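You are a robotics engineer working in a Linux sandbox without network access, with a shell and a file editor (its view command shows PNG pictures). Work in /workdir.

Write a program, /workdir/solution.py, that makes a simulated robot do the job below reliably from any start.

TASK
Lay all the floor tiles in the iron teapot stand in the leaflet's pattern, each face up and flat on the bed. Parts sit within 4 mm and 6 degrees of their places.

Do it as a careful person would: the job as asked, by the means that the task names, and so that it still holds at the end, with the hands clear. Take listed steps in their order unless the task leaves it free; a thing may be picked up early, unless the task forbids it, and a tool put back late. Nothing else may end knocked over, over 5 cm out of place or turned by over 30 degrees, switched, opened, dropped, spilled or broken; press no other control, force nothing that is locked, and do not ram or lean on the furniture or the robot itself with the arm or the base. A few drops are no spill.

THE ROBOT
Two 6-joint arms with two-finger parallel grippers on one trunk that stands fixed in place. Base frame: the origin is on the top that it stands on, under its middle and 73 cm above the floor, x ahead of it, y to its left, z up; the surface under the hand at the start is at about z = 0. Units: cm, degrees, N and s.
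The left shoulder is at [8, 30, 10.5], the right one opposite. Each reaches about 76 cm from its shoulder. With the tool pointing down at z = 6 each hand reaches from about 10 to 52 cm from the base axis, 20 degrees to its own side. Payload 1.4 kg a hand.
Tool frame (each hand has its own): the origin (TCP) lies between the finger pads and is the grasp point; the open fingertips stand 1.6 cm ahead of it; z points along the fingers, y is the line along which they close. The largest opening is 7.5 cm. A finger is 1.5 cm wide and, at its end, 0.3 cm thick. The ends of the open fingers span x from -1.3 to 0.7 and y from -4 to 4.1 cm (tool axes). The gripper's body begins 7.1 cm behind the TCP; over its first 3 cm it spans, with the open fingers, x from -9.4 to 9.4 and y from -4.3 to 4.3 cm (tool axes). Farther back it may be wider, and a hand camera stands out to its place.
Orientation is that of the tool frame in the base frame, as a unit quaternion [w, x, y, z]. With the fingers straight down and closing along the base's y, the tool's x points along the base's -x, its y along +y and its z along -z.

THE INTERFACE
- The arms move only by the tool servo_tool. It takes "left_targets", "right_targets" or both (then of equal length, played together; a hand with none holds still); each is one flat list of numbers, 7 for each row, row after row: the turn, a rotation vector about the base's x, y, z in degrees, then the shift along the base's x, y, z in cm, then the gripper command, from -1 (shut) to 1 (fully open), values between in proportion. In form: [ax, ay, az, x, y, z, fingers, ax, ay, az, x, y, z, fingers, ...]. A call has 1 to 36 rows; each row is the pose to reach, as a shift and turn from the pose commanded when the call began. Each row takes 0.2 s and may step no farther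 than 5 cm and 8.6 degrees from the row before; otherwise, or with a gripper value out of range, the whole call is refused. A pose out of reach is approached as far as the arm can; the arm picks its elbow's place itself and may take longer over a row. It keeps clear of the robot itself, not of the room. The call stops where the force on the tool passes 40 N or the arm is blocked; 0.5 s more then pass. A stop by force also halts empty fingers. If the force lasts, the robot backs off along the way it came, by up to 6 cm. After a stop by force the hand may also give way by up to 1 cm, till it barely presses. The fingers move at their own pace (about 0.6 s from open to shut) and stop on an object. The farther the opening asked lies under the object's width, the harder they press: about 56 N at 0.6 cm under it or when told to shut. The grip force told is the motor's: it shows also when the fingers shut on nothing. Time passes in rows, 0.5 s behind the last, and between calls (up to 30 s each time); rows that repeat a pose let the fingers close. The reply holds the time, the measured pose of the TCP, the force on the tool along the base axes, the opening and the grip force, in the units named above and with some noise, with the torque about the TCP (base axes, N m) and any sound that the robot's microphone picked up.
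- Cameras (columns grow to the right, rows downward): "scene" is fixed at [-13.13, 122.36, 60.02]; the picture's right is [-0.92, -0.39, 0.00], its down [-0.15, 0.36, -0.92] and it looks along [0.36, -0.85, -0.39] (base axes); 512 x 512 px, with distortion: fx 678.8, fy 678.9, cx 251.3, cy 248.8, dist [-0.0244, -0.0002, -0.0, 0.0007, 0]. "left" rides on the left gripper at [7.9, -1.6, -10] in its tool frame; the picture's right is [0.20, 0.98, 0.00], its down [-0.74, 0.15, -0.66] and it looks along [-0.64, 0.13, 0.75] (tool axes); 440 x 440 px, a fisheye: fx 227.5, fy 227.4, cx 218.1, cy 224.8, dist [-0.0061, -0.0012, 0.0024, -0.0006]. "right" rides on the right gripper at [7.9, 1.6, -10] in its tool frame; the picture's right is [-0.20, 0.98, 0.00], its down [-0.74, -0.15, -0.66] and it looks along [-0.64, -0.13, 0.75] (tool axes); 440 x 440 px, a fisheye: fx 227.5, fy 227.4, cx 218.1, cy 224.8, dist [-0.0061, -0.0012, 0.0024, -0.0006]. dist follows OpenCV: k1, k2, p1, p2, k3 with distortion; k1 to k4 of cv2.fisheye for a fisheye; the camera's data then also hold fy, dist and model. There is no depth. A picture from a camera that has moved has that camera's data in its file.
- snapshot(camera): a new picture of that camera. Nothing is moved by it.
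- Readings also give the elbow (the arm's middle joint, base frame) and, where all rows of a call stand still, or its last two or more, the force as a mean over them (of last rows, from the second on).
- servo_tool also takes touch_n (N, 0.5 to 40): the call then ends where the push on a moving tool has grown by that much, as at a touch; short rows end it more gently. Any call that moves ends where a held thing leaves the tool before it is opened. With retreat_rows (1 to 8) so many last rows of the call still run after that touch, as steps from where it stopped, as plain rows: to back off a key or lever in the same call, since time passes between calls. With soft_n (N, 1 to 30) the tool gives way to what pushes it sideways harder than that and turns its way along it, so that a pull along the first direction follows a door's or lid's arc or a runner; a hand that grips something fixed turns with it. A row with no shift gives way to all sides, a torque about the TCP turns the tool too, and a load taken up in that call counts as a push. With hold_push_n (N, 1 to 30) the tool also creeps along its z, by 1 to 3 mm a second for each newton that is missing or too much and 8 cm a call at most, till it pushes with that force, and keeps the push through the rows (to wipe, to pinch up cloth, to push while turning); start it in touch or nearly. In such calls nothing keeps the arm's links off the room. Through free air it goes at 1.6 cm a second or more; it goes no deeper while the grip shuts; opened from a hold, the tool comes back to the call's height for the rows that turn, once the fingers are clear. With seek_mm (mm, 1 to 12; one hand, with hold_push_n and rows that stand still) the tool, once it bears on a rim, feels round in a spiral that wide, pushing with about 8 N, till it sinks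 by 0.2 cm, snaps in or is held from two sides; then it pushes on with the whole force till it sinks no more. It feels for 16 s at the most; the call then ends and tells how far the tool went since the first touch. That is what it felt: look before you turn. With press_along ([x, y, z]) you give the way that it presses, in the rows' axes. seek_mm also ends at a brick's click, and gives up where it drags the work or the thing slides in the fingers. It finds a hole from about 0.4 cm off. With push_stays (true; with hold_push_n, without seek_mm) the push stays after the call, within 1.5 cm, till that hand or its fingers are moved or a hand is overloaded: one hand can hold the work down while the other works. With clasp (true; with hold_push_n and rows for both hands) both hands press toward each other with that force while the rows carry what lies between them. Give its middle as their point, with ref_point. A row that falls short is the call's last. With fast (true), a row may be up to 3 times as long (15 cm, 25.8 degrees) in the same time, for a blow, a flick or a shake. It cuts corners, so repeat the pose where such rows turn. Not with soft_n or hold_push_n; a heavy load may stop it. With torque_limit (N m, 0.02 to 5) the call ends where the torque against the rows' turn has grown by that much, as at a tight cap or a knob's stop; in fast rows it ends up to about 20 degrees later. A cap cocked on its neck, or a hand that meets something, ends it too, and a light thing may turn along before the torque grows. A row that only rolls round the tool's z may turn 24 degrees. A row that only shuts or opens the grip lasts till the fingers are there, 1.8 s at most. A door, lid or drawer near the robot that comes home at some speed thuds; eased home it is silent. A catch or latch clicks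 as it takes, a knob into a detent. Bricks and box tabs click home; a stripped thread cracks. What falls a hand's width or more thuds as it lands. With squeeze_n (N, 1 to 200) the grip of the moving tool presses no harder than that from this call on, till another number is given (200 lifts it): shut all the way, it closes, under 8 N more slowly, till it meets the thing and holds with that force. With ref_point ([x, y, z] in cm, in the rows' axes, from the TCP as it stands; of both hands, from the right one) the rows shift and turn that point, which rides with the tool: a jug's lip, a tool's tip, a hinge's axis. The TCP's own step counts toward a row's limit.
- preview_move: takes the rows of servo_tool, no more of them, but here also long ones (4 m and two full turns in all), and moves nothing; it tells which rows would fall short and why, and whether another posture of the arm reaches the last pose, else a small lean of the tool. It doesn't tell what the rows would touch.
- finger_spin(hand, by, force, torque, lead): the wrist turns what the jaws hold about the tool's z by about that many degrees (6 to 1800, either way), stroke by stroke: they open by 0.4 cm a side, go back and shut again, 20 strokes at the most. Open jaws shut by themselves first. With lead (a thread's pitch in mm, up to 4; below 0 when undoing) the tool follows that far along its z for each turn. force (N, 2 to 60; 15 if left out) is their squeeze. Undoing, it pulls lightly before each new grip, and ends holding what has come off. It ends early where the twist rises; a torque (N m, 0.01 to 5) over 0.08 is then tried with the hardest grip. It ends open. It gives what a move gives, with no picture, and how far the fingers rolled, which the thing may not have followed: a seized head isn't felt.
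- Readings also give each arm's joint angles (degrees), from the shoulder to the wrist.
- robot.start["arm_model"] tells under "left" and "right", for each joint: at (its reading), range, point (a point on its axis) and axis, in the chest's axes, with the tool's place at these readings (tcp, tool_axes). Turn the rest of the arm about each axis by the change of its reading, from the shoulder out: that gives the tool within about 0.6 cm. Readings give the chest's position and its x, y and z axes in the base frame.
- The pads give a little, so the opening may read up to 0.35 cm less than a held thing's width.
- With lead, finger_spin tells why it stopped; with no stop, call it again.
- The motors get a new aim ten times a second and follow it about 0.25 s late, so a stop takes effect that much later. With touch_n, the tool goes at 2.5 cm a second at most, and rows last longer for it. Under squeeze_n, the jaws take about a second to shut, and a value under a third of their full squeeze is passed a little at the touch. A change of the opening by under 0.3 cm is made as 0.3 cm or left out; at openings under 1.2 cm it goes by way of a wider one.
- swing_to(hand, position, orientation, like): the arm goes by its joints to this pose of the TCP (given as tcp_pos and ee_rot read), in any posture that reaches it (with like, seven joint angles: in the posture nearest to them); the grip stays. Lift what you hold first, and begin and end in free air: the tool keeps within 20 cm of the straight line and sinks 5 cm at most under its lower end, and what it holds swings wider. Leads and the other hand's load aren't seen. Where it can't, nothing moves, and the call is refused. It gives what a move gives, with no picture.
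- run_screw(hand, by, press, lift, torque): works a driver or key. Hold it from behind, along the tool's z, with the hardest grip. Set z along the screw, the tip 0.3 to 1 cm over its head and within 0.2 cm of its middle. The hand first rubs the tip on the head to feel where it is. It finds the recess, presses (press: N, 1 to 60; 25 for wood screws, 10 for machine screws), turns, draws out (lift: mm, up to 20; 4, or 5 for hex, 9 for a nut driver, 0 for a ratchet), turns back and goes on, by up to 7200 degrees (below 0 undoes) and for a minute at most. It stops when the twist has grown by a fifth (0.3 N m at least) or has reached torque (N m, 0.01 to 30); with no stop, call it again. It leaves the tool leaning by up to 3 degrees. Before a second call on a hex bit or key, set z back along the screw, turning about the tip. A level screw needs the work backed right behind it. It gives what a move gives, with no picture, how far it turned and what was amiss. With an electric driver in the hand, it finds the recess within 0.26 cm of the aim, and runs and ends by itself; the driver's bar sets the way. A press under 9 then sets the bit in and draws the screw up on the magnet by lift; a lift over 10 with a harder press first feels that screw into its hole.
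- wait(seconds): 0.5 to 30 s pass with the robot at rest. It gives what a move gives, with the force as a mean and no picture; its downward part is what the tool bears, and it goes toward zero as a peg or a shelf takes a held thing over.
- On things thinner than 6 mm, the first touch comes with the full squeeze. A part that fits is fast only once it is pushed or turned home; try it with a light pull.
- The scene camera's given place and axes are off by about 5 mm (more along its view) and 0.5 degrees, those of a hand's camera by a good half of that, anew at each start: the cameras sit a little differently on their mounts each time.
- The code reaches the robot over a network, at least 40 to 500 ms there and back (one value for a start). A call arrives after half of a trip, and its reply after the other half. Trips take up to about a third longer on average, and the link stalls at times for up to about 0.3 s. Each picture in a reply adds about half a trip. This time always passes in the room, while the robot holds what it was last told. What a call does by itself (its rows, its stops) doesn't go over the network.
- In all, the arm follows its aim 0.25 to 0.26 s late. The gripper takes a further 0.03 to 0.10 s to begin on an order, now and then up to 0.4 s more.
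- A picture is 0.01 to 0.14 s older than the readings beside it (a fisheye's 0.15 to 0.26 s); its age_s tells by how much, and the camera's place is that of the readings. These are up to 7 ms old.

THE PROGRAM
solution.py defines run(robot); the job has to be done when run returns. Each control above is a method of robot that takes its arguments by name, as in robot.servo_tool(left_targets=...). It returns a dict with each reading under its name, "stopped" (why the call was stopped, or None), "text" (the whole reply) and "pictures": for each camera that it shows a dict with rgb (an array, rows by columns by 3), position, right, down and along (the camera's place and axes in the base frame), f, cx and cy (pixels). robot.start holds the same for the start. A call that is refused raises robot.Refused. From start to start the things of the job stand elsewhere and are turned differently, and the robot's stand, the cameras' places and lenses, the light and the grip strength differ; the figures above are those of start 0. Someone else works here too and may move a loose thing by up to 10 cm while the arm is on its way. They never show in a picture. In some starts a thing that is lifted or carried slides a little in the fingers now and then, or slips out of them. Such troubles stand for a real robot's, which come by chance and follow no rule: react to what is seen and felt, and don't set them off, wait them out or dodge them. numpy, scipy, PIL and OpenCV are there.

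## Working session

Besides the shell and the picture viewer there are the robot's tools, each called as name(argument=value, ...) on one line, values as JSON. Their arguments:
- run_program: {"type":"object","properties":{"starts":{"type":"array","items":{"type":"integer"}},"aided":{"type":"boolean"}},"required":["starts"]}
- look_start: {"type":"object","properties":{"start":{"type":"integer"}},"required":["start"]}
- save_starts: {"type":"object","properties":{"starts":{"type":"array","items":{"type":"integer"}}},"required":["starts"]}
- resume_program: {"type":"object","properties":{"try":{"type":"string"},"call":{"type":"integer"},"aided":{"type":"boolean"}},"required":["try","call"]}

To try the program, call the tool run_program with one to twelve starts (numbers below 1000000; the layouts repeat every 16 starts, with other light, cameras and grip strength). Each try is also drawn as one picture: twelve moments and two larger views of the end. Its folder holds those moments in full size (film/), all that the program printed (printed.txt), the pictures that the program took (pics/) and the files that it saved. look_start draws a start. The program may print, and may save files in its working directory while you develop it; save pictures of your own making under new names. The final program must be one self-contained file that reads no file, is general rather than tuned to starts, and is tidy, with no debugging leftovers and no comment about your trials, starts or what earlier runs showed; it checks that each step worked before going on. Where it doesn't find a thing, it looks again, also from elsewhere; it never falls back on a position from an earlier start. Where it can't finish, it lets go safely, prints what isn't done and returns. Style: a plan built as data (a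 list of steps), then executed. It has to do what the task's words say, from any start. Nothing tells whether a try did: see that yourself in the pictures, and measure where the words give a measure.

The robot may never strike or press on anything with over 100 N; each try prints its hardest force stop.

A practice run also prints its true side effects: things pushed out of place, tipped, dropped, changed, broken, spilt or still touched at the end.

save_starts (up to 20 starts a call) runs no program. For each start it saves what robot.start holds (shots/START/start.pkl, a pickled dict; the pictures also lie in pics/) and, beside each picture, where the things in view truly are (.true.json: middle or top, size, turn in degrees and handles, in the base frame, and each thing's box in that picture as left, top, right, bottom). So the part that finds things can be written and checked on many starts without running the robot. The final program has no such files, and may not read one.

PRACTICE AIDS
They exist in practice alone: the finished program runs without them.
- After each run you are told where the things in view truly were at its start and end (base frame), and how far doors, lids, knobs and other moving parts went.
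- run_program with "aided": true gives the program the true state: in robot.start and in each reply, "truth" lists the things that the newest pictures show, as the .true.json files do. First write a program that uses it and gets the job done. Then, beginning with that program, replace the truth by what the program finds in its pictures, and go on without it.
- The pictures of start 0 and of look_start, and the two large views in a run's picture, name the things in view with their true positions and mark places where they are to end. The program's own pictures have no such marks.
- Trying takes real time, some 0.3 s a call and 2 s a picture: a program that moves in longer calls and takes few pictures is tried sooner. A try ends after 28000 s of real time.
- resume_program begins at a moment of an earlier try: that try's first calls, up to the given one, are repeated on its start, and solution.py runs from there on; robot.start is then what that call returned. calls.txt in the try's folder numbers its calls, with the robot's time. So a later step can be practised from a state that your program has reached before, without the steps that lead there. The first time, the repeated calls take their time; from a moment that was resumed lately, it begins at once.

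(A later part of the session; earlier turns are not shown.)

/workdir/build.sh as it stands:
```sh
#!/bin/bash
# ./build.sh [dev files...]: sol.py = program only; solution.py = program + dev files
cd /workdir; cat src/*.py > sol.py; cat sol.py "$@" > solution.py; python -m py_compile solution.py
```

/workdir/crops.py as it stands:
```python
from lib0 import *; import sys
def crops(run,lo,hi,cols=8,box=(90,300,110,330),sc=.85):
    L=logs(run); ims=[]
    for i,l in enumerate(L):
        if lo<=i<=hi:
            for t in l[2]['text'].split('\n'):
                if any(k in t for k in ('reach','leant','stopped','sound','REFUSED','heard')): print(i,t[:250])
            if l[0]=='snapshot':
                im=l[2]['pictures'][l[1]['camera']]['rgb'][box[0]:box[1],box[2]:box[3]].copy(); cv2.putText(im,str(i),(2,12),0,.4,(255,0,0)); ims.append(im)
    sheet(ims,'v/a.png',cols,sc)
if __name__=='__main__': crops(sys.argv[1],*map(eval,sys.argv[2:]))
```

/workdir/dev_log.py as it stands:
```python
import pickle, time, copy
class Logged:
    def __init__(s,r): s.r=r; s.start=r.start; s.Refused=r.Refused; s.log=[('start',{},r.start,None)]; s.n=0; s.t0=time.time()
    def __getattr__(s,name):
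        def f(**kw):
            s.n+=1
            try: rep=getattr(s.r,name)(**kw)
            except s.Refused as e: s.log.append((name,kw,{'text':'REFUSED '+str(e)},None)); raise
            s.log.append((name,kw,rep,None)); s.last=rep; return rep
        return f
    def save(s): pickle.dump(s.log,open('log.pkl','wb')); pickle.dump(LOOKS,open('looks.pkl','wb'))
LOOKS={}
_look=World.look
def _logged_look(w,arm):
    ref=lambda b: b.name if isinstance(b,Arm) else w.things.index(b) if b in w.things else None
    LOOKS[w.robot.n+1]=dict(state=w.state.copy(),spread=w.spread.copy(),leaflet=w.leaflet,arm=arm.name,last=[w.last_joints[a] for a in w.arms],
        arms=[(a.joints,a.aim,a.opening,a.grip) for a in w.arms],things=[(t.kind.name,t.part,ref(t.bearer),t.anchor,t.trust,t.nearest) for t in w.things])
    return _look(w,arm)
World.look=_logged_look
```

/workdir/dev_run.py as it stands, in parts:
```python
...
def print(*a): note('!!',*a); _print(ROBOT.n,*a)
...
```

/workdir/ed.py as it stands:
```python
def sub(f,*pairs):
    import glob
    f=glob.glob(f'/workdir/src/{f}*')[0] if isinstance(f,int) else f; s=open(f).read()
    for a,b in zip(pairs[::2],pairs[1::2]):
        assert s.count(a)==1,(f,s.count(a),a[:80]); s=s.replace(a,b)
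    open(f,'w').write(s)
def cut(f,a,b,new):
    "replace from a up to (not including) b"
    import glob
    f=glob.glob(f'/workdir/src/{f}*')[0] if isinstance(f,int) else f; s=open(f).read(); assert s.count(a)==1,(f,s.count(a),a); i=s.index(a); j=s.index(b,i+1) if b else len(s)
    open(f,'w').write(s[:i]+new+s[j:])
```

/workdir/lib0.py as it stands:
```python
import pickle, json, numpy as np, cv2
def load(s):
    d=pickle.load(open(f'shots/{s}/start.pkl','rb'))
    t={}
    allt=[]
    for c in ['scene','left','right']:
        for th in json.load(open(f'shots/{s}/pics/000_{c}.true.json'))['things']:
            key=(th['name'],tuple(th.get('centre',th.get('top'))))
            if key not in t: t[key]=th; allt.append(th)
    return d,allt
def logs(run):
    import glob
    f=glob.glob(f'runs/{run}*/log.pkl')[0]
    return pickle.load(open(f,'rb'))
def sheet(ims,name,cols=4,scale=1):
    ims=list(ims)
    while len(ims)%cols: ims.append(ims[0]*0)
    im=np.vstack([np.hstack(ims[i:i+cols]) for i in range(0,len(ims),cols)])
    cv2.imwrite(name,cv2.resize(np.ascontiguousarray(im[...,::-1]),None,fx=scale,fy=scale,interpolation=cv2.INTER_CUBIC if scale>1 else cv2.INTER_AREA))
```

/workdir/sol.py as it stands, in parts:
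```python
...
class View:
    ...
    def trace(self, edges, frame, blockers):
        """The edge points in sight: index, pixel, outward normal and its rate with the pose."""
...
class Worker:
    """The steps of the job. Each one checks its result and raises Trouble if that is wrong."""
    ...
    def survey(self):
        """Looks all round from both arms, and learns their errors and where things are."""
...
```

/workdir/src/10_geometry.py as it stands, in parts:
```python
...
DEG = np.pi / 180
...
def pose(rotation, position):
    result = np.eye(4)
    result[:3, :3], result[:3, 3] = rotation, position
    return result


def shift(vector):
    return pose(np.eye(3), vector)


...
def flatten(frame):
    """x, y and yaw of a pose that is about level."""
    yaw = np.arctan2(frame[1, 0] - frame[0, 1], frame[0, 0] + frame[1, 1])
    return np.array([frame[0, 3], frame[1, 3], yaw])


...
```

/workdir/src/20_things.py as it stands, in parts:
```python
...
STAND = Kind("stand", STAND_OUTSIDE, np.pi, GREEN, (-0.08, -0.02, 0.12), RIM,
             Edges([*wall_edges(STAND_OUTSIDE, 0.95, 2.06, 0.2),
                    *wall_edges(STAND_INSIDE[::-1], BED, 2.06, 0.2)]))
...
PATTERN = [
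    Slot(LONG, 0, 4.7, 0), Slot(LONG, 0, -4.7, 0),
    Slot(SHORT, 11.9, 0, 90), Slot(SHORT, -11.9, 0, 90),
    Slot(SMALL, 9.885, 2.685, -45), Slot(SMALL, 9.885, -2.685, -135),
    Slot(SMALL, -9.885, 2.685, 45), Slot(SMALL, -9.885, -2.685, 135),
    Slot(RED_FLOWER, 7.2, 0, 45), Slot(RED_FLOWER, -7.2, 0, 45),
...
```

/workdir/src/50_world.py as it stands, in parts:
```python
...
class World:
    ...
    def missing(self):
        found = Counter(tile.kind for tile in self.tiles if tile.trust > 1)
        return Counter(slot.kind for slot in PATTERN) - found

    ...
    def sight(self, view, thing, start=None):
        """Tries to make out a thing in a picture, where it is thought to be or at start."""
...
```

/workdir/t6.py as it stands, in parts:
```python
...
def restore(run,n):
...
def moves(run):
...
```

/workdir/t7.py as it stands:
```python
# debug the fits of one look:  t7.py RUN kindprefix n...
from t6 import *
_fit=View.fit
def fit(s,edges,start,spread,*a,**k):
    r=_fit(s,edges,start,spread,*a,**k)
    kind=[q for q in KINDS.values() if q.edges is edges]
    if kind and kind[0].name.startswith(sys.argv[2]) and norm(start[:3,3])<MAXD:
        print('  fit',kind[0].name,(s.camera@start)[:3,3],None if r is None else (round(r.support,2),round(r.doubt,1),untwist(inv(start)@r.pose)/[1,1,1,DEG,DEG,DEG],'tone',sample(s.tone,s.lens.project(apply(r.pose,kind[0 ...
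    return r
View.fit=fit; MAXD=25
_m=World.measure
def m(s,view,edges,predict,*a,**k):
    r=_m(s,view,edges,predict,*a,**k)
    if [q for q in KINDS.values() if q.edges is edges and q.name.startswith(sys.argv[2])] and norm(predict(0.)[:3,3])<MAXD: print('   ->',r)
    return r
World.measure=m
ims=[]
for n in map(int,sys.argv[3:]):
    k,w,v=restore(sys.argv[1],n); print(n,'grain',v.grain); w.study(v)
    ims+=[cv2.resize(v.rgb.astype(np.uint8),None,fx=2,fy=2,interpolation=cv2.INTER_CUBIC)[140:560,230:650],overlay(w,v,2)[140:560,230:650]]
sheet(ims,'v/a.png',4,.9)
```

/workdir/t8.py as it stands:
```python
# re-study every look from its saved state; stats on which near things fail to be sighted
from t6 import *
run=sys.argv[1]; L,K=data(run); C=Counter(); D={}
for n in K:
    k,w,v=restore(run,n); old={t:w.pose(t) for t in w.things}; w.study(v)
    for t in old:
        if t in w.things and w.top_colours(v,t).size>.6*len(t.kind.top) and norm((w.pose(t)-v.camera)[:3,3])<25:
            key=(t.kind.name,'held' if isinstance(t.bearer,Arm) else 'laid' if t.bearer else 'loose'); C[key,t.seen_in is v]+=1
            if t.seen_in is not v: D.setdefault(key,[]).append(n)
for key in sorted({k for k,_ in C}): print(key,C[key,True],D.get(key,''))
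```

run_program(starts=[11,15,8,5])

```text
start 11: the program crashed; ended at 68 s after 44 calls; force stops 0; side effects: none; picture: runs/012_start11/film.png
truly, at the start (base frame, cm): iron teapot stand middle [33.3, -15.2, 1.1], turned -90.0 degrees; long border tile middle [45.7, -10.3, 0.6], turned -93.0 degrees; long border tile middle [12.2, 8.3, 0.6], turned -86.0 degrees; short border tile middle [49.7, 12.5, 0.6], turned 35.0 degrees; short border tile middle [45.9, -33.3, 0.6], turned -101.0 degrees; small triangle tile middle [38.4, 7.1, 0.6], turned 31.0 degrees; small triangle tile middle [31.5, -38.4, 0.6], turned -79.0 degrees; large triangle tile middle [47.9, 29.0, 0.6], turned -77.0 degrees; large triangle tile middle [36.3, 23.6, 0.6], turned 142.0 degrees; large triangle tile middle [41.2, -47.4, 0.6], turned 5.0 degrees; large triangle tile middle [22.7, -47.2, 0.6], turned 135.0 degrees; flower tile middle [22.9, 9.6, 0.6], turned -41.0 degrees; flower tile middle [13.7, -14.9, 0.6], turned 97.0 degrees; flower tile middle [31.1, 6.4, 0.6], turned -166.0 degrees; tile leaflet middle [61.8, -18.0, 13.3], turned -90.0 degrees
truly, at the end (base frame, cm): iron teapot stand middle [33.3, -15.2, 1.1], turned -90.0 degrees; long border tile middle [45.7, -10.3, 0.6], turned -93.0 degrees; long border tile middle [12.2, 8.3, 0.6], turned -86.0 degrees; short border tile middle [49.7, 12.5, 0.6], turned 35.0 degrees; short border tile middle [45.9, -33.3, 0.6], turned -101.0 degrees; small triangle tile middle [17.1, 24.4, 0.6], turned 83.0 degrees; small triangle tile middle [38.4, 7.1, 0.6], turned 31.0 degrees; small triangle tile middle [31.5, -38.4, 0.6], turned -79.0 degrees; small triangle tile middle [10.3, -42.7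, 0.6], turned -30.0 degrees; large triangle tile middle [47.9, 29.0, 0.6], turned -77.0 degrees; large triangle tile middle [36.3, 23.6, 0.6], turned 142.0 degrees; large triangle tile middle [41.2, -47.4, 0.6], turned 5.0 degrees; large triangle tile middle [22.7, -47.2, 0.6], turned 135.0 degrees; flower tile middle [22.9, 9.6, 0.6], turned -41.0 degrees; flower tile middle [13.7, -14.9, 0.6], turned 97.0 degrees; flower tile middle [31.1, 6.4, 0.6], turned -166.0 degrees
real 47 cpu 1
Traceback (most recent call last):
  File "solution.py", line 1671, in run
    try: _run(ROBOT)
         ~~~~^^^^^^^
  File "solution.py", line 1616, in run
    if not carry_out(worker, step):
           ~~~~~~~~~^^^^^^^^^^^^^^
  File "solution.py", line 1606, in carry_out
    step.action(worker, *step.arguments)
    ~~~~~~~~~~~^^^^^^^^^^^^^^^^^^^^^^^^^
  File "solution.py", line 1335, in survey
    world.learn(views)
    ~~~~~~~~~~~^^^^^^^
  File "solution.py", line 1652, in g
    r=f(s,*a,**k)
  File "solution.py", line 789, in learn
    self.study(view)
    ~~~~~~~~~~^^^^^^
  File "solution.py", line 815, in study
    self.discover(view)
    ~~~~~~~~~~~~~^^^^^^
  File "solution.py", line 852, in discover
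    self.adopt(view, kind, view.match(kind, patches == number, 0.0, rest))
    ~~~~~~~~~~^^^^^^^^^^^^^^^^^^^^^^^^^^^^^^^^^^^^^^^^^^^^^^^^^^^^^^^^^^^^
  File "solution.py", line 877, in adopt
    if self.sight(view, thing, start, 0.8):
       ~~~~~~~~~~^^^^^^^^^^^^^^^^^^^^^^^^^
TypeError: World.sight() takes from 3 to 4 positional arguments but 5 were given

start 15: the program crashed; ended at 69 s after 44 calls; force stops 0; side effects: none; picture: runs/012_start15/film.png
truly, at the start (base frame, cm): iron teapot stand middle [32.5, 5.0, 1.1], turned -90.0 degrees; long border tile middle [44.8, 10.3, 0.6], turned -82.0 degrees; long border tile middle [11.0, 0.7, 0.6], turned -112.0 degrees; short border tile middle [37.0, 32.3, 0.6], turned 105.0 degrees; short border tile middle [28.0, -15.2, 0.6], turned -11.0 degrees; small triangle tile middle [12.7, 16.5, 0.6], turned 76.0 degrees; small triangle tile middle [25.2, 26.2, 0.6], turned -126.0 degrees; small triangle tile middle [20.8, -4.4, 0.6], turned -132.0 degrees; small triangle tile middle [21.5, 11.7, 0.6], turned -20.0 degrees; large triangle tile middle [55.0, 25.4, 0.6], turned -147.0 degrees; large triangle tile middle [13.0, 45.9, 0.6], turned -92.0 degrees; large triangle tile middle [40.7, -25.5, 0.6], turned -37.0 degrees; large triangle tile middle [13.7, -18.3, 0.6], turned 34.0 degrees; flower tile middle [43.8, 47.7, 0.6], turned -8.0 degrees; flower tile middle [25.3, -22.9, 0.6], turned -138.0 degrees; flower tile middle [55.1, 35.6, 0.6], turned 125.0 degrees
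truly, at the end (base frame, cm): iron teapot stand middle [32.5, 5.0, 1.1], turned -90.0 degrees; long border tile middle [44.8, 10.3, 0.6], turned -82.0 degrees; long border tile middle [11.0, 0.7, 0.6], turned -112.0 degrees; short border tile middle [37.0, 32.3, 0.6], turned 105.0 degrees; short border tile middle [28.0, -15.2, 0.6], turned -11.0 degrees; small triangle tile middle [12.7, 16.5, 0.6], turned 76.0 degrees; small triangle tile middle [25.2, 26.2, 0.6], turned -126.0 degrees; small triangle tile middle [20.8, -4.4, 0.6], turned -132.0 degrees; small triangle tile middle [21.5, 11.7, 0.6], turned -20.0 degrees; large triangle tile middle [13.0, 45.9, 0.6], turned -92.0 degrees; large triangle tile middle [40.7, -25.5, 0.6], turned -37.0 degrees; large triangle tile middle [13.7, -18.3, 0.6], turned 34.0 degrees; flower tile middle [43.8, 47.7, 0.6], turned -8.0 degrees; flower tile middle [25.3, -22.9, 0.6], turned -138.0 degrees; flower tile middle [55.1, 35.6, 0.6], turned 125.0 degrees
real 48 cpu 2
Traceback (most recent call last):
  File "solution.py", line 1671, in run
    try: _run(ROBOT)
         ~~~~^^^^^^^
  File "solution.py", line 1616, in run
    if not carry_out(worker, step):
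           ~~~~~~~~~^^^^^^^^^^^^^^
  File "solution.py", line 1606, in carry_out
    step.action(worker, *step.arguments)
    ~~~~~~~~~~~^^^^^^^^^^^^^^^^^^^^^^^^^
  File "solution.py", line 1335, in survey
    world.learn(views)
    ~~~~~~~~~~~^^^^^^^
  File "solution.py", line 1652, in g
    r=f(s,*a,**k)
  File "solution.py", line 789, in learn
    self.study(view)
    ~~~~~~~~~~^^^^^^
  File "solution.py", line 815, in study
    self.discover(view)
    ~~~~~~~~~~~~~^^^^^^
  File "solution.py", line 852, in discover
    self.adopt(view, kind, view.match(kind, patches == number, 0.0, rest))
    ~~~~~~~~~~^^^^^^^^^^^^^^^^^^^^^^^^^^^^^^^^^^^^^^^^^^^^^^^^^^^^^^^^^^^^
  File "solution.py", line 877, in adopt
    if self.sight(view, thing, start, 0.8):
       ~~~~~~~~~~^^^^^^^^^^^^^^^^^^^^^^^^^
TypeError: World.sight() takes from 3 to 4 positional arguments but 5 were given

start 8: the program crashed; ended at 68 s after 44 calls; force stops 0; side effects: none; picture: runs/012_start8/film.png
truly, at the start (base frame, cm): iron teapot stand middle [32.5, -35.0, 1.1], turned -90.0 degrees; long border tile middle [44.2, -38.4, 0.6], turned -86.0 degrees; long border tile middle [6.6, -44.7, 0.6], turned 4.0 degrees; short border tile middle [34.3, -12.8, 0.6], turned -34.0 degrees; short border tile middle [36.6, -73.7, 0.6], turned 149.0 degrees; small triangle tile middle [20.7, -15.2, 0.6], turned -113.0 degrees; small triangle tile middle [35.8, 0.6, 0.6], turned 51.0 degrees; small triangle tile middle [43.4, -56.3, 0.6], turned -153.0 degrees; small triangle tile middle [19.9, -51.4, 0.6], turned -172.0 degrees; large triangle tile middle [51.5, -2.3, 0.6], turned -98.0 degrees; large triangle tile middle [26.7, -2.1, 0.6], turned 156.0 degrees; large triangle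 tile middle [23.3, -63.0, 0.6], turned 49.0 degrees; large triangle tile middle [8.8, -68.9, 0.6], turned -138.0 degrees; flower tile middle [18.8, -28.0, 0.6], turned -64.0 degrees; flower tile middle [18.3, -37.3, 0.6], turned -146.0 degrees; flower tile middle [22.8, 9.8, 0.6], turned -90.0 degrees
truly, at the end (base frame, cm): iron teapot stand middle [32.5, -35.0, 1.1], turned -90.0 degrees; long border tile middle [44.2, -38.4, 0.6], turned -86.0 degrees; long border tile middle [6.6, -44.7, 0.6], turned 4.0 degrees; short border tile middle [34.3, -12.8, 0.6], turned -34.0 degrees; short border tile middle [36.6, -73.7, 0.6], turned 149.0 degrees; small triangle tile middle [20.7, -15.2, 0.6], turned -113.0 degrees; small triangle tile middle [35.8, 0.6, 0.6], turned 51.0 degrees; small triangle tile middle [43.4, -56.3, 0.6], turned -153.0 degrees; small triangle tile middle [19.9, -51.4, 0.6], turned -172.0 degrees; large triangle tile middle [51.5, -2.3, 0.6], turned -98.0 degrees; large triangle tile middle [26.7, -2.1, 0.6], turned 156.0 degrees; large triangle tile middle [23.3, -63.0, 0.6], turned 49.0 degrees; large triangle tile middle [8.8, -68.9, 0.6], turned -138.0 degrees; flower tile middle [18.8, -28.0, 0.6], turned -64.0 degrees; flower tile middle [18.3, -37.3, 0.6], turned -146.0 degrees; flower tile middle [22.8, 9.8, 0.6], turned -90.0 degrees
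real 47 cpu 1
Traceback (most recent call last):
  File "solution.py", line 1671, in run
    try: _run(ROBOT)
         ~~~~^^^^^^^
  File "solution.py", line 1616, in run
    if not carry_out(worker, step):
           ~~~~~~~~~^^^^^^^^^^^^^^
  File "solution.py", line 1606, in carry_out
    step.action(worker, *step.arguments)
    ~~~~~~~~~~~^^^^^^^^^^^^^^^^^^^^^^^^^
  File "solution.py", line 1335, in survey
    world.learn(views)
    ~~~~~~~~~~~^^^^^^^
  File "solution.py", line 1652, in g
    r=f(s,*a,**k)
  File "solution.py", line 789, in learn
    self.study(view)
    ~~~~~~~~~~^^^^^^
  File "solution.py", line 815, in study
    self.discover(view)
    ~~~~~~~~~~~~~^^^^^^
  File "solution.py", line 852, in discover
    self.adopt(view, kind, view.match(kind, patches == number, 0.0, rest))
    ~~~~~~~~~~^^^^^^^^^^^^^^^^^^^^^^^^^^^^^^^^^^^^^^^^^^^^^^^^^^^^^^^^^^^^
  File "solution.py", line 877, in adopt
    if self.sight(view, thing, start, 0.8):
       ~~~~~~~~~~^^^^^^^^^^^^^^^^^^^^^^^^^
TypeError: World.sight() takes from 3 to 4 positional arguments but 5 were given

start 5: the program crashed; ended at 69 s after 44 calls; force stops 0; side effects: none; picture: runs/012_start5/film.png
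truly, at the start (base frame, cm): iron teapot stand middle [28.9, -34.5, 1.1], turned -88.0 degrees; long border tile middle [42.6, -39.0, 0.6], turned -70.0 degrees; long border tile middle [18.2, -25.3, 0.6], turned -92.0 degrees; short border tile middle [10.9, -4.2, 0.6], turned 69.0 degrees; short border tile middle [45.5, -72.2, 0.6], turned 91.0 degrees; small triangle tile middle [9.2, -15.5, 0.6], turned -132.0 degrees; small triangle tile middle [23.0, -1.6, 0.6], turned 97.0 degrees; small triangle tile middle [23.1, -57.6, 0.6], turned 104.0 degrees; small triangle tile middle [55.5, -65.3, 0.6], turned 104.0 degrees; large triangle tile middle [35.9, -10.9, 0.6], turned 129.0 degrees; large triangle tile middle [43.8, 0.1, 0.6], turned 7.0 degrees; large triangle tile middle [44.7, -54.3, 0.6], turned 14.0 degrees; large triangle tile middle [22.1, -69.8, 0.6], turned -107.0 degrees; flower tile middle [50.1, -6.8, 0.6], turned 92.0 degrees; flower tile middle [10.2, -45.8, 0.6], turned -79.0 degrees; flower tile middle [30.5, 3.4, 0.6], turned -60.0 degrees
truly, at the end (base frame, cm): iron teapot stand middle [28.9, -34.5, 1.1], turned -88.0 degrees; long border tile middle [42.6, -39.0, 0.6], turned -70.0 degrees; long border tile middle [18.2, -25.3, 0.6], turned -92.0 degrees; short border tile middle [10.9, -4.2, 0.6], turned 69.0 degrees; short border tile middle [45.5, -72.2, 0.6], turned 91.0 degrees; small triangle tile middle [9.2, -15.5, 0.6], turned -132.0 degrees; small triangle tile middle [23.0, -1.6, 0.6], turned 97.0 degrees; small triangle tile middle [23.1, -57.6, 0.6], turned 104.0 degrees; small triangle tile middle [55.5, -65.3, 0.6], turned 104.0 degrees; large triangle tile middle [35.9, -10.9, 0.6], turned 129.0 degrees;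 large triangle tile middle [43.8, 0.1, 0.6], turned 7.0 degrees; large triangle tile middle [44.7, -54.3, 0.6], turned 14.0 degrees; large triangle tile middle [22.1, -69.8, 0.6], turned -107.0 degrees; flower tile middle [50.1, -6.8, 0.6], turned 92.0 degrees; flower tile middle [10.2, -45.8, 0.6], turned -79.0 degrees; flower tile middle [30.5, 3.4, 0.6], turned -60.0 degrees
real 49 cpu 1
Traceback (most recent call last):
  File "solution.py", line 1671, in run
    try: _run(ROBOT)
         ~~~~^^^^^^^
  File "solution.py", line 1616, in run
    if not carry_out(worker, step):
           ~~~~~~~~~^^^^^^^^^^^^^^
  File "solution.py", line 1606, in carry_out
    step.action(worker, *step.arguments)
    ~~~~~~~~~~~^^^^^^^^^^^^^^^^^^^^^^^^^
  File "solution.py", line 1335, in survey
    world.learn(views)
    ~~~~~~~~~~~^^^^^^^
  File "solution.py", line 1652, in g
    r=f(s,*a,**k)
  File "solution.py", line 789, in learn
    self.study(view)
    ~~~~~~~~~~^^^^^^
  File "solution.py", line 815, in study
    self.discover(view)
    ~~~~~~~~~~~~~^^^^^^
  File "solution.py", line 852, in discover
    self.adopt(view, kind, view.match(kind, patches == number, 0.0, rest))
    ~~~~~~~~~~^^^^^^^^^^^^^^^^^^^^^^^^^^^^^^^^^^^^^^^^^^^^^^^^^^^^^^^^^^^^
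  File "solution.py", line 877, in adopt
    if self.sight(view, thing, start, 0.8):
       ~~~~~~~~~~^^^^^^^^^^^^^^^^^^^^^^^^^
TypeError: World.sight() takes from 3 to 4 positional arguments but 5 were given
```

```bash
cd /workdir && python - <<'E'
from ed import *
sub(50,'self.sight(view, thing, start, 0.8)','self.sight(view, thing, start)')
E
./build.sh dev_log.py dev_run.py; cat > t9.py <<'E'
# replay the survey of logged runs through the present code
from t1 import *
class Replay:
    Refused=KeyError
    def __init__(s,run): s.L=logs(run); s.start=s.L[0][2]; s.n=0
    def __getattr__(s,name):
        def f(**k): s.n+=1; assert s.L[s.n][0]==name,(s.n,name); return s.L[s.n][2]
        return f
def surveyed(run):
    k=Worker(Replay(run)); k.survey(); return k
if __name__=='__main__':
  for run in sys.argv[1:]:
    k=surveyed(run); w=k.world
    extra=Counter(t.kind.name for t in w.tiles)-Counter(s.kind.name for s in PATTERN)
    print(run,len(w.things),'missing',[q.name for q in w.missing()],'extra',dict(extra),'leaflet',None if w.leaflet is None else flatten(w.leaflet@shift(9.65*Y))/[1,1,DEG],[(t.kind.name[:5],flatten(w.pose(t))[:2].round(1).tolist(),t.trust) for t in w.tiles if t.trust<3 or t.kind.name in extra])
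E
python t9.py 012_start11 012_start15 012_start8 012_start5 011_start0
```

```text
012_start11 16 missing [] extra {} leaflet [ 61.31 -19.3  -92.7 ] []
012_start15 16 missing [] extra {} leaflet [ 64.25  -4.13 -90.13] []
012_start8 18 missing [] extra {'large triangle': 1, 'long border': 1} leaflet [ 60.79 -28.94 -85.22] [('large', [27.9, -1.6], 9), ('long ', [46.5, -37.2], 8), ('large', [52.7, -0.9], 8), ('long ', [9.0, -44.7], 3), ('long ', [-5.6, -63.5], 1), ('large', [26.2, -62.4], 4), ('large', [11.9, -68.7], 3), ('large', [26.4, -43.6], 1)]
012_start5 17 missing [] extra {'large triangle': 1} leaflet [ 63.64 -32.52 -88.71] [('large', [36.2, -10.3], 8), ('large', [44.0, 0.9], 6), ('large', [33.7, 95.8], 1), ('large', [45.5, -53.6], 7), ('large', [23.4, -69.1], 2)]
011_start0 16 missing [] extra {} leaflet [ 61.24   7.59 -86.52] []
```

run_program(starts=[11,15,8,5])

```text
start 11: the program ran to its end; ended at 546 s after 208 calls; force stops 0; side effects: none; picture: runs/013_start11/film.png
truly, at the start (base frame, cm): iron teapot stand middle [33.3, -15.2, 1.1], turned -90.0 degrees; long border tile middle [45.7, -10.3, 0.6], turned -93.0 degrees; long border tile middle [12.2, 8.3, 0.6], turned -86.0 degrees; short border tile middle [49.7, 12.5, 0.6], turned 35.0 degrees; short border tile middle [45.9, -33.3, 0.6], turned -101.0 degrees; small triangle tile middle [38.4, 7.1, 0.6], turned 31.0 degrees; small triangle tile middle [31.5, -38.4, 0.6], turned -79.0 degrees; large triangle tile middle [47.9, 29.0, 0.6], turned -77.0 degrees; large triangle tile middle [36.3, 23.6, 0.6], turned 142.0 degrees; large triangle tile middle [41.2, -47.4, 0.6], turned 5.0 degrees; large triangle tile middle [22.7, -47.2, 0.6], turned 135.0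 degrees; flower tile middle [22.9, 9.6, 0.6], turned -41.0 degrees; flower tile middle [13.7, -14.9, 0.6], turned 97.0 degrees; flower tile middle [31.1, 6.4, 0.6], turned -166.0 degrees; tile leaflet middle [61.8, -18.0, 13.3], turned -90.0 degrees
truly, at the end (base frame, cm): iron teapot stand middle [33.3, -15.2, 1.1], turned -90.0 degrees; long border tile middle [45.7, -10.3, 0.6], turned -93.0 degrees; long border tile middle [12.2, 8.3, 0.6], turned -86.0 degrees; short border tile middle [49.7, 12.5, 0.6], turned 35.0 degrees; short border tile middle [45.9, -33.3, 0.6], turned -101.0 degrees; small triangle tile middle [38.4, 7.1, 0.6], turned 31.0 degrees; small triangle tile middle [31.5, -38.4, 0.6], turned -79.0 degrees; small triangle tile middle [10.3, -42.7, 0.6], turned -30.0 degrees; large triangle tile middle [47.9, 29.0, 0.6], turned -77.0 degrees; large triangle tile middle [36.3, 23.6, 0.6], turned 142.0 degrees; large triangle tile middle [41.2, -47.4, 0.6], turned 5.0 degrees; large triangle tile middle [22.7, -47.2, 0.6], turned 135.0 degrees; flower tile middle [22.9, 9.6, 0.6], turned -41.0 degrees; flower tile middle [13.7, -14.9, 0.6], turned 97.0 degrees; flower tile middle [31.1, 6.4, 0.6], turned -166.0 degrees; tile leaflet middle [61.8, -18.0, 13.3], turned -90.0 degrees
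208 find all the tiles: not found: short border, small triangle, large triangle, blue flower
208 Not done: find all the tiles
real 481 cpu 137

start 15: the program ran to its end; ended at 1837 s after 791 calls; force stops 0; side effects: none; picture: runs/013_start15/film.png
truly, at the start (base frame, cm): iron teapot stand middle [32.5, 5.0, 1.1], turned -90.0 degrees; long border tile middle [44.8, 10.3, 0.6], turned -82.0 degrees; long border tile middle [11.0, 0.7, 0.6], turned -112.0 degrees; short border tile middle [37.0, 32.3, 0.6], turned 105.0 degrees; short border tile middle [28.0, -15.2, 0.6], turned -11.0 degrees; small triangle tile middle [12.7, 16.5, 0.6], turned 76.0 degrees; small triangle tile middle [25.2, 26.2, 0.6], turned -126.0 degrees; small triangle tile middle [20.8, -4.4, 0.6], turned -132.0 degrees; small triangle tile middle [21.5, 11.7, 0.6], turned -20.0 degrees; large triangle tile middle [55.0, 25.4, 0.6], turned -147.0 degrees; large triangle tile middle [13.0, 45.9, 0.6], turned -92.0 degrees; large triangle tile middle [40.7, -25.5, 0.6], turned -37.0 degrees; large triangle tile middle [13.7, -18.3, 0.6], turned 34.0 degrees; flower tile middle [43.8, 47.7, 0.6], turned -8.0 degrees; flower tile middle [25.3, -22.9, 0.6], turned -138.0 degrees; flower tile middle [55.1, 35.6, 0.6], turned 125.0 degrees
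truly, at the end (base frame, cm): iron teapot stand middle [32.5, 5.0, 1.1], turned -90.0 degrees; long border tile middle [37.3, 4.8, 2.0], turned -90.0 degrees; long border tile middle [27.7, 4.9, 2.0], turned -90.0 degrees; short border tile middle [32.4, 17.0, 2.0], turned 0.0 degrees; short border tile middle [32.6, -7.0, 2.0], turned 0.0 degrees; small triangle tile middle [29.7, 15.0, 2.0], turned 45.0 degrees; small triangle tile middle [29.7, -5.1, 2.0], turned 135.0 degrees; small triangle tile middle [35.3, 15.1, 2.0], turned -44.0 degrees; large triangle tile middle [30.5, 8.6, 2.0], turned -90.0 degrees; large triangle tile middle [34.3, 8.7, 2.0], turned 88.0 degrees; large triangle tile middle [30.5, 1.3, 2.0], turned -90.0 degrees; large triangle tile middle [34.5, 1.5, 2.0], turned 90.0 degrees; flower tile middle [32.4, 12.5, 2.0], turned 135.0 degrees; flower tile middle [32.4, -2.3, 2.0], turned -45.0 degrees; flower tile middle [32.4, 5.0, 2.0], turned -136.0 degrees
real 1407 cpu 101

start 8: the program ran to its end; ended at 313 s after 134 calls; force stops 0; side effects: none; picture: runs/013_start8/film.png
truly, at the start (base frame, cm): iron teapot stand middle [32.5, -35.0, 1.1], turned -90.0 degrees; long border tile middle [44.2, -38.4, 0.6], turned -86.0 degrees; long border tile middle [6.6, -44.7, 0.6], turned 4.0 degrees; short border tile middle [34.3, -12.8, 0.6], turned -34.0 degrees; short border tile middle [36.6, -73.7, 0.6], turned 149.0 degrees; small triangle tile middle [20.7, -15.2, 0.6], turned -113.0 degrees; small triangle tile middle [35.8, 0.6, 0.6], turned 51.0 degrees; small triangle tile middle [43.4, -56.3, 0.6], turned -153.0 degrees; small triangle tile middle [19.9, -51.4, 0.6], turned -172.0 degrees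; large triangle tile middle [51.5, -2.3, 0.6], turned -98.0 degrees; large triangle tile middle [26.7, -2.1, 0.6], turned 156.0 degrees; large triangle tile middle [23.3, -63.0, 0.6], turned 49.0 degrees; large triangle tile middle [8.8, -68.9, 0.6], turned -138.0 degrees; flower tile middle [18.8, -28.0, 0.6], turned -64.0 degrees; flower tile middle [18.3, -37.3, 0.6], turned -146.0 degrees; flower tile middle [22.8, 9.8, 0.6], turned -90.0 degrees
truly, at the end (base frame, cm): iron teapot stand middle [33.5, -41.1, 1.1], turned -91.0 degrees; long border tile middle [44.2, -38.4, 0.6], turned -86.0 degrees; long border tile middle [6.6, -44.7, 0.6], turned 4.0 degrees; short border tile middle [34.3, -12.8, 0.6], turned -34.0 degrees; short border tile middle [25.7, -57.7, 0.6], turned 176.0 degrees; small triangle tile middle [43.4, -56.3, 0.6], turned -153.0 degrees; small triangle tile middle [19.9, -51.4, 0.6], turned -172.0 degrees; large triangle tile middle [19.6, -2.2, 0.6], turned -130.0 degrees; large triangle tile middle [23.3, -63.0, 0.6], turned 49.0 degrees; large triangle tile middle [8.8, -68.9, 0.6], turned -138.0 degrees; flower tile middle [18.8, -28.0, 0.6], turned -64.0 degrees; flower tile middle [18.3, -37.3, 0.6], turned -146.0 degrees; flower tile middle [22.8, 9.8, 0.6], turned -90.0 degrees
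125 lay the long border at (0, 4.7): the right arm stopped: it fell short
130 lay the long border at (0, 4.7): the right arm stopped: it fell short
131 lay the long border at (0, 4.7): the right arm stopped: it fell short
132 lay the long border at (0, 4.7): the right arm stopped: it fell short
133 lay the long border at (0, 4.7): the right arm stopped: it fell short
134 lay the long border at (0, 4.7): the right arm stopped: it fell short
134 Not done: lay the long border at (0, 4.7)
real 288 cpu 55

start 5: the program ran to its end; ended at 364 s after 145 calls; force stops 0; side effects: none; picture: runs/013_start5/film.png
truly, at the start (base frame, cm): iron teapot stand middle [28.9, -34.5, 1.1], turned -88.0 degrees; long border tile middle [42.6, -39.0, 0.6], turned -70.0 degrees; long border tile middle [18.2, -25.3, 0.6], turned -92.0 degrees; short border tile middle [10.9, -4.2, 0.6], turned 69.0 degrees; short border tile middle [45.5, -72.2, 0.6], turned 91.0 degrees; small triangle tile middle [9.2, -15.5, 0.6], turned -132.0 degrees; small triangle tile middle [23.0, -1.6, 0.6], turned 97.0 degrees; small triangle tile middle [23.1, -57.6, 0.6], turned 104.0 degrees; small triangle tile middle [55.5, -65.3, 0.6], turned 104.0 degrees; large triangle tile middle [35.9, -10.9, 0.6], turned 129.0 degrees; large triangle tile middle [43.8, 0.1, 0.6], turned 7.0 degrees; large triangle tile middle [44.7, -54.3, 0.6], turned 14.0 degrees; large triangle tile middle [22.1, -69.8, 0.6], turned -107.0 degrees; flower tile middle [50.1, -6.8, 0.6], turned 92.0 degrees; flower tile middle [10.2, -45.8, 0.6], turned -79.0 degrees; flower tile middle [30.5, 3.4, 0.6], turned -60.0 degrees
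truly, at the end (base frame, cm): iron teapot stand middle [27.2, -40.1, 1.1], turned -91.0 degrees; long border tile middle [42.6, -39.0, 0.6], turned -70.0 degrees; long border tile middle [18.2, -25.3, 0.6], turned -92.0 degrees; short border tile middle [10.9, -4.2, 0.6], turned 69.0 degrees; short border tile middle [45.3, -72.2, 0.6], turned 90.0 degrees; small triangle tile middle [9.2, -15.5, 0.6], turned -132.0 degrees; small triangle tile middle [23.0, -1.6, 0.6], turned 97.0 degrees; small triangle tile middle [23.1, -57.6, 0.6], turned 104.0 degrees; small triangle tile middle [55.5, -65.3, 0.6], turned 104.0 degrees; large triangle tile middle [44.7, -54.3, 0.6], turned 14.0 degrees; large triangle tile middle [22.1, -69.8, 0.6], turned -107.0 degrees; flower tile middle [39.5, -23.0, 0.6], turned 92.0 degrees; flower tile middle [10.2, -45.8, 0.6], turned -79.0 degrees; flower tile middle [30.5, 3.4, 0.6], turned -60.0 degrees; tile leaflet middle [63.3, -33.2, 13.3], turned -89.0 degrees
87 fetch the far tiles: the fingers missed a short border
101 fetch the far tiles: the fingers missed a short border
112 fetch the far tiles: the fingers missed a short border
126 fetch the far tiles: the fingers missed a short border
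140 fetch the far tiles: the fingers missed a short border
145 fetch the far tiles: a short border doesn't lie as it was last seen
145 Not done: fetch the far tiles
real 289 cpu 47
```

```bash
cd /workdir
grep -v "check_hold\|  take" runs/013_start15/trace.txt | sed -e 's/ lag .*//' -e "s/\['//" | awk 'NR>1' | cut -c1-64 | paste - - | column -t -s$'\t'
```

```text
bash: column: command not found
```

```bash
cd /workdir && tail -n +2 runs/013_start11/trace.txt | head -14 | cut -c1-100; tail -n +2 runs/013_start8/trace.txt | grep -v "check_hold\|bear\|hover" | cut -c1-110| head -16;  python crops.py 013_start8 120 131; python crops.py 013_start5 76 145 6 "(90,300,110,330)" 1.1
```

```text
  44 confirm short border [48.48 12.88 36.06]
  46 confirm small triangle [15.7  24.36 83.18]
  48 confirm blue flower [30.    6.5  14.52]
  52 confirm long border [43.9  -9.49 88.29]
  55 confirm large triangle [ 33.58  22.16 144.01]
  58 confirm small triangle [15.54 24.11 84.79]
  60 confirm red flower [21.96  9.51 50.3 ]
  64 confirm large triangle [ 46.4   29.39 -76.87]
  66 confirm small triangle [34.13  7.7  32.8 ]
  68 confirm long border [ 44.76 -10.05  87.77]
  71 confirm red flower [21.01 10.15 50.41]
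  77 confirm large triangle [ 46.41  29.48 -76.85]
  80 confirm small triangle [37.23  7.29 31.83]
  82 confirm red flower [21.15 10.1  50.25]
  44 confirm large triangle [ 31.98  36.62 142.15]
  46 confirm large triangle [ 52.27  -1.21 129.18]
  49 confirm large triangle [  11.93  -68.8  -136.22]
  51 confirm long border [ 46.46 -37.27  95.88]
  53 confirm large triangle [ 33.99 -18.2    5.2 ]
  55 confirm long border [  8.99 -44.69   5.42]
  59 confirm long border [  47.36   37.05 -178.03]
  62 confirm large triangle [ 52.75  -1.   -96.67]
  65 confirm long border [ 46.44 -37.28  95.95]
  67 confirm long border [  8.97 -44.68   5.41]
  69 confirm short border [ 39.84 -72.88 150.54]
  71 take short border [ 39.82 -72.88 150.56] right 180 25
  83   take [-0.17  0.03  0.06  0.1   0.02  0.13] open 2.05
  83 set_aside [  28.17  -56.62 -179.44]
  97   let_go True 
  97 take large triangle [ 52.65  -0.82 -96.69] left 180 -35
125 right hand out of reach, approached as far as the arm can: row 20 (row 20: the arm would meet the robot's body; short by 0.9 cm and 0.0 degrees)
130 right hand out of reach, approached as far as the arm can: row 20 (row 20: the arm would meet the robot's body; short by 1.7 cm and 0.0 degrees)
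131 right hand out of reach, approached as far as the arm can: row 1 (row 1: the arm would meet the robot's body; short by 2.4 cm and 1.0 degrees)
```

View /workdir/v/a.png

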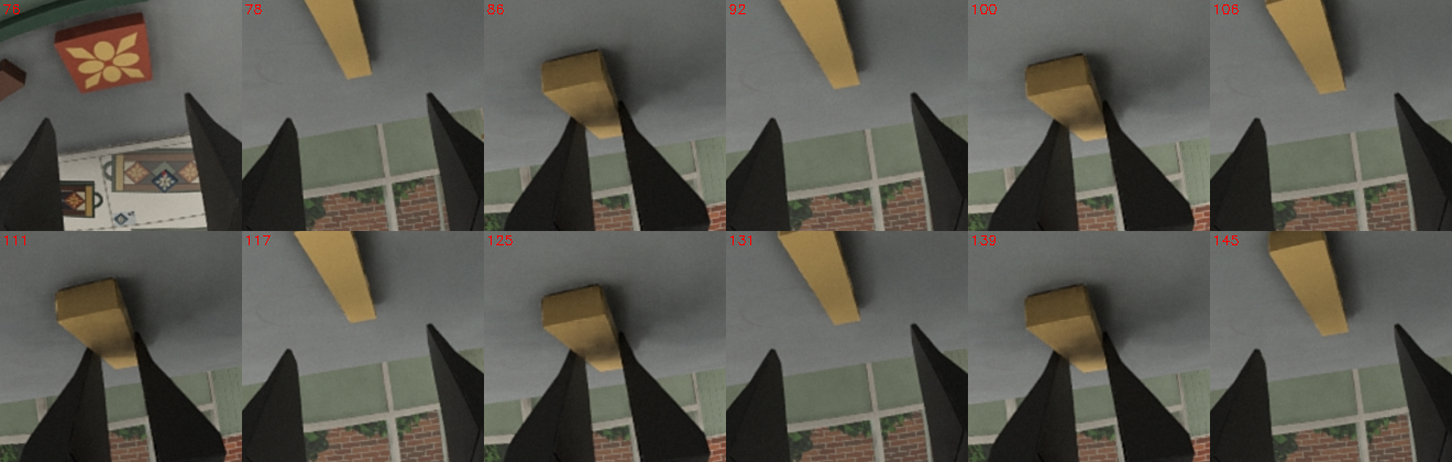

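```bash
cd /workdir && cat > tr.py <<'E'
# compact trace: one line per tile
import sys,re
for run in sys.argv[1:]:
    out=''
    for l in open(f'runs/{run}/trace.txt'):
        n,w=l.split()[:2]; v=[float(x) for x in re.findall(r'-?\d+\.\d*',l)]
        f=lambda k=3: ','.join(f'{10*x:.1f}' for x in v[:k])
        if l[5:9]=='take': out+=f'\n{n} {l.split()[2][:5]} {" ".join(l.split()[-3:])[0]}{l.split()[-1]}:'
        elif w=='check_hold': last=f(2); slip=v[5:]; out+=' SLIP'+str(slip) if max(map(abs,slip[:3]))>.06 or max(map(abs,slip[3:]))>1 else ''
        elif w=='hover': out+=f' goal {f(2)}'
        elif w=='bear_down': out+=f' down {f()}'
        elif w=='shove': out+=f' s {f(2)}'
        elif w=='let_go': out+=f' => {l.split()[2][0]} {f(2)} {v[4] if v else ""}'
        elif w in('!!','push','set_aside','confirm'): out+=f' [{n} {" ".join(l.split()[1:])[:90]}]'
    print(run,out)
E
python tr.py 013_start15; python t9.py 013_start11; python t7.py 013_start5 short 86 100 145
```

```text
013_start15  [44 confirm large triangle [ 56.34 24.74 -148.51]]
46 large l25: [58 set_aside [ 35. 25.64 -118.43]] goal 89.8,-12.7 down 172.4,6.4,-14.4 => T  
73 long l0: goal -1.1,-1.0 down -1.7,-0.5,6.2 s -1.0,-1.1 down -0.5,-0.7,3.4 => T -1.0,-0.6 -0.58
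108 long l12: goal -0.7,0.7 down -0.6,0.7,8.3 s -1.7,1.3 down -1.3,0.8,8.6 s -0.2,0.4 down -0.1,1.0,8.3 s -1.3,1.1 down -2.9,0.1,8.3 s -0.4,1.7 down -0.1,1.6,8.0 s 0.1,1.8 down -0.9,-0.5,5.7 s 0.7,1.5 down 2.0,1.9,4.8 s -2.2,1.1 down -4.2,1.1,4.5 goal -0.7,0.7 down -0.7,1.0,6.0 s -0.1,0.6 down 0.0,0.6,5.1 s 0.6,1.3 down 0.8,1.4,4.6 s -0.6,1.7 down -2.0,0.8,4.5 s -1.1,0.9 down 0.0,2.6,3.7 s -1.1,-0.1 down -1.2,-1.1,3.3 => T -2.3,-0.5 -0.02
180 short l0: goal -0.2,-0.1 down -0.9,0.8,3.0 => T -0.3,0.5 0.49
212 short r0: goal -1.7,-0.1 down -2.2,0.3,6.8 s -1.8,0.6 down -2.1,0.4,6.9 s -1.7,0.7 down -1.5,0.9,6.9 s -2.2,0.6 down -2.2,0.6,6.8 s -1.7,0.8 down -1.5,0.8,6.6 s -1.5,-0.4 down -1.6,-1.2,2.6 => T -1.0,-1.0 -0.07
262 small l0: goal -2.7,-3.4 down -1.1,-1.5,4.5 s 2.6,1.8 => T 1.3,1.0 0.47
291 small l0: goal -0.9,1.0 down -0.4,1.4,10.9 s -1.4,1.6 down -1.9,0.1,10.4 s 0.9,1.1 down 0.9,1.1,10.8 s -1.0,1.1 down -2.8,0.4,9.6 s 2.2,-2.2 => T 1.7,-1.7 0.82
325 small r0: goal 1.1,-1.5 down -0.7,-1.0,5.5 s -0.9,0.4 => T -1.7,0.9 -0.25
357 small l0: goal 0.4,0.6 down 0.6,0.7,12.2 s -0.9,0.2 down -0.6,0.2,12.2 s 0.4,-0.2 down 0.8,0.4,12.1 s -1.3,0.5 down -1.1,0.5,12.4 s 1.3,2.3 down 1.5,2.1,13.6 s 1.4,0.4 down 0.5,-1.0,13.6 s 2.8,1.5 down 2.8,1.6,12.5 s 0.0,0.9 down -0.7,0.3,12.2 s 0.9,2.5 down 1.2,2.9,12.7 s 0.1,-0.2 down -1.7,-1.8,12.7 goal 0.4,0.6 down -0.4,0.2,14.4 s 1.0,0.2 down 1.1,1.3,14.4 s 0.9,1.2 down 0.7,1.2,14.5 s -1.4,0.4 down -1.6,-0.2,14.4 s 0.2,0.8 down 0.5,0.9,14.2 s -1.1,-1.4 down -1.5,-1.9,14.1 s 0.8,-0.5 down 1.6,0.8,14.4 s -1.3,-1.0 down -2.5,-0.9,14.4 s -0.5,1.6 down 0.6,2.3,14.5 s 0.5,0.5 down -0.1,-0.7,14.4 goal 0.4,0.6 down -0.2,-0.3,16.8 s 1.4,2.5 down 1.7,2.7,16.5 s 1.9,0.8 down 1.1,0.3,16.2 s -1.1,-0.5 down -1.2,-0.6,16.1 s 0.9,2.3 down 2.1,3.1,16.4 s 1.1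,0.2 down 0.2,-1.1,15.7 s 2.8,1.5 down 3.5,2.4,13.8 s -0.6,0.5 down -1.8,0.1,13.6 s 1.5,3.9 down 2.1,4.5,12.8 s 1.4,-1.4 down 0.7,-2.1,11.7 goal 0.4,0.6 down 0.9,2.0,4.8 s -2.3,-1.3 => T -2.6,-1.1 -0.56
478 red l0: goal 0.4,-0.4 down 1.9,1.2,4.9 => T 1.7,1.2 0.75
511 red r0: goal -0.2,-0.2 down -0.9,1.5,4.1 => T -1.4,0.8 -0.03
550 large l0: goal -2.9,-1.4 down -1.4,0.7,5.7 s -0.4,2.8 => T -0.5,1.3 -0.88
585 large l0: goal -2.0,0.5 down -2.0,1.1,11.2 s -1.6,0.9 down -2.7,-0.1,8.8 s -0.4,-1.7 => T 0.5,0.9 -3.27
620 large r0: [633 set_aside [ 40. -26.86 82.18]] goal -196.6,-72.9 down -279.2,-54.4,-13.9 => T  
647 large r0: goal 1.8,-1.3 down 2.8,-0.7,15.6 s 2.2,-0.7 down 1.7,-0.6,15.4 s 1.7,-1.1 down 3.4,-2.1,15.0 s 0.0,-0.3 down -0.1,-0.3,15.6 s 1.9,0.5 down 2.4,-0.1,15.4 s 2.3,-1.2 down 1.8,-2.8,15.1 s 3.4,-2.9 down 5.0,-1.7,12.4 s 0.5,0.2 down 0.5,0.3,12.9 s 1.3,0.9 down 2.1,0.7,8.8 s -1.0,1.7 => T -0.9,0.7 -0.01
699 large r0: goal 0.9,0.2 down 1.4,0.3,14.6 s 0.9,0.1 down 1.2,0.2,14.7 s 2.7,0.3 down 3.3,-0.2,12.1 s 1.2,0.2 down 0.9,0.4,11.9 s 0.1,2.0 down -0.1,2.2,12.0 s 1.9,-0.7 down 1.6,-0.7,10.2 s 2.1,0.2 down 2.9,-0.6,9.8 s 0.5,-2.6 => T 0.3,-2.2 -0.32
746 blue l-12: goal -1.4,0.2 down -1.9,-0.2,12.9 s -1.6,0.1 down 0.3,1.0,7.2 => T -0.2,0.6 -0.42
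013_start11 16 missing ['small triangle', 'blue flower'] extra {} leaflet [ 61.47 -16.3  -88.17] [('short', [48.5, 12.9], 2), ('small', [15.7, 24.4], 1), ('small', [37.3, 7.3], 2), ('blue ', [30.0, 6.5], 1)]
86 grain 2.236068
  fit short border [ 46.52 -71.41  -0.  ] None
   -> False
100 grain 2.236068
  fit short border [ 46.53 -71.4   -0.  ] None
   -> False
145 grain 2.236068
  fit short border [ 46.48 -71.39  -0.  ] None
   -> False
  fit short border [ 46.46 -70.39   0.  ] (0.75, np.float64(9.4), array([ 0.05,  0.09, -0.04,  0.03, -0.04,  0.87]), 'tone', array([-0.05,  0.63,  0.12], dtype=float32), np.float64(13.9))
   -> False
  fit short border [ 46.46 -70.39   0.  ] (0.77, np.float64(9.4), array([ 0.08,  0.06, -0.  ,  0.  ,  0.  ,  0.89]), 'tone', array([-0.04,  0.63,  0.12], dtype=float32), np.float64(13.9))
   -> False
```

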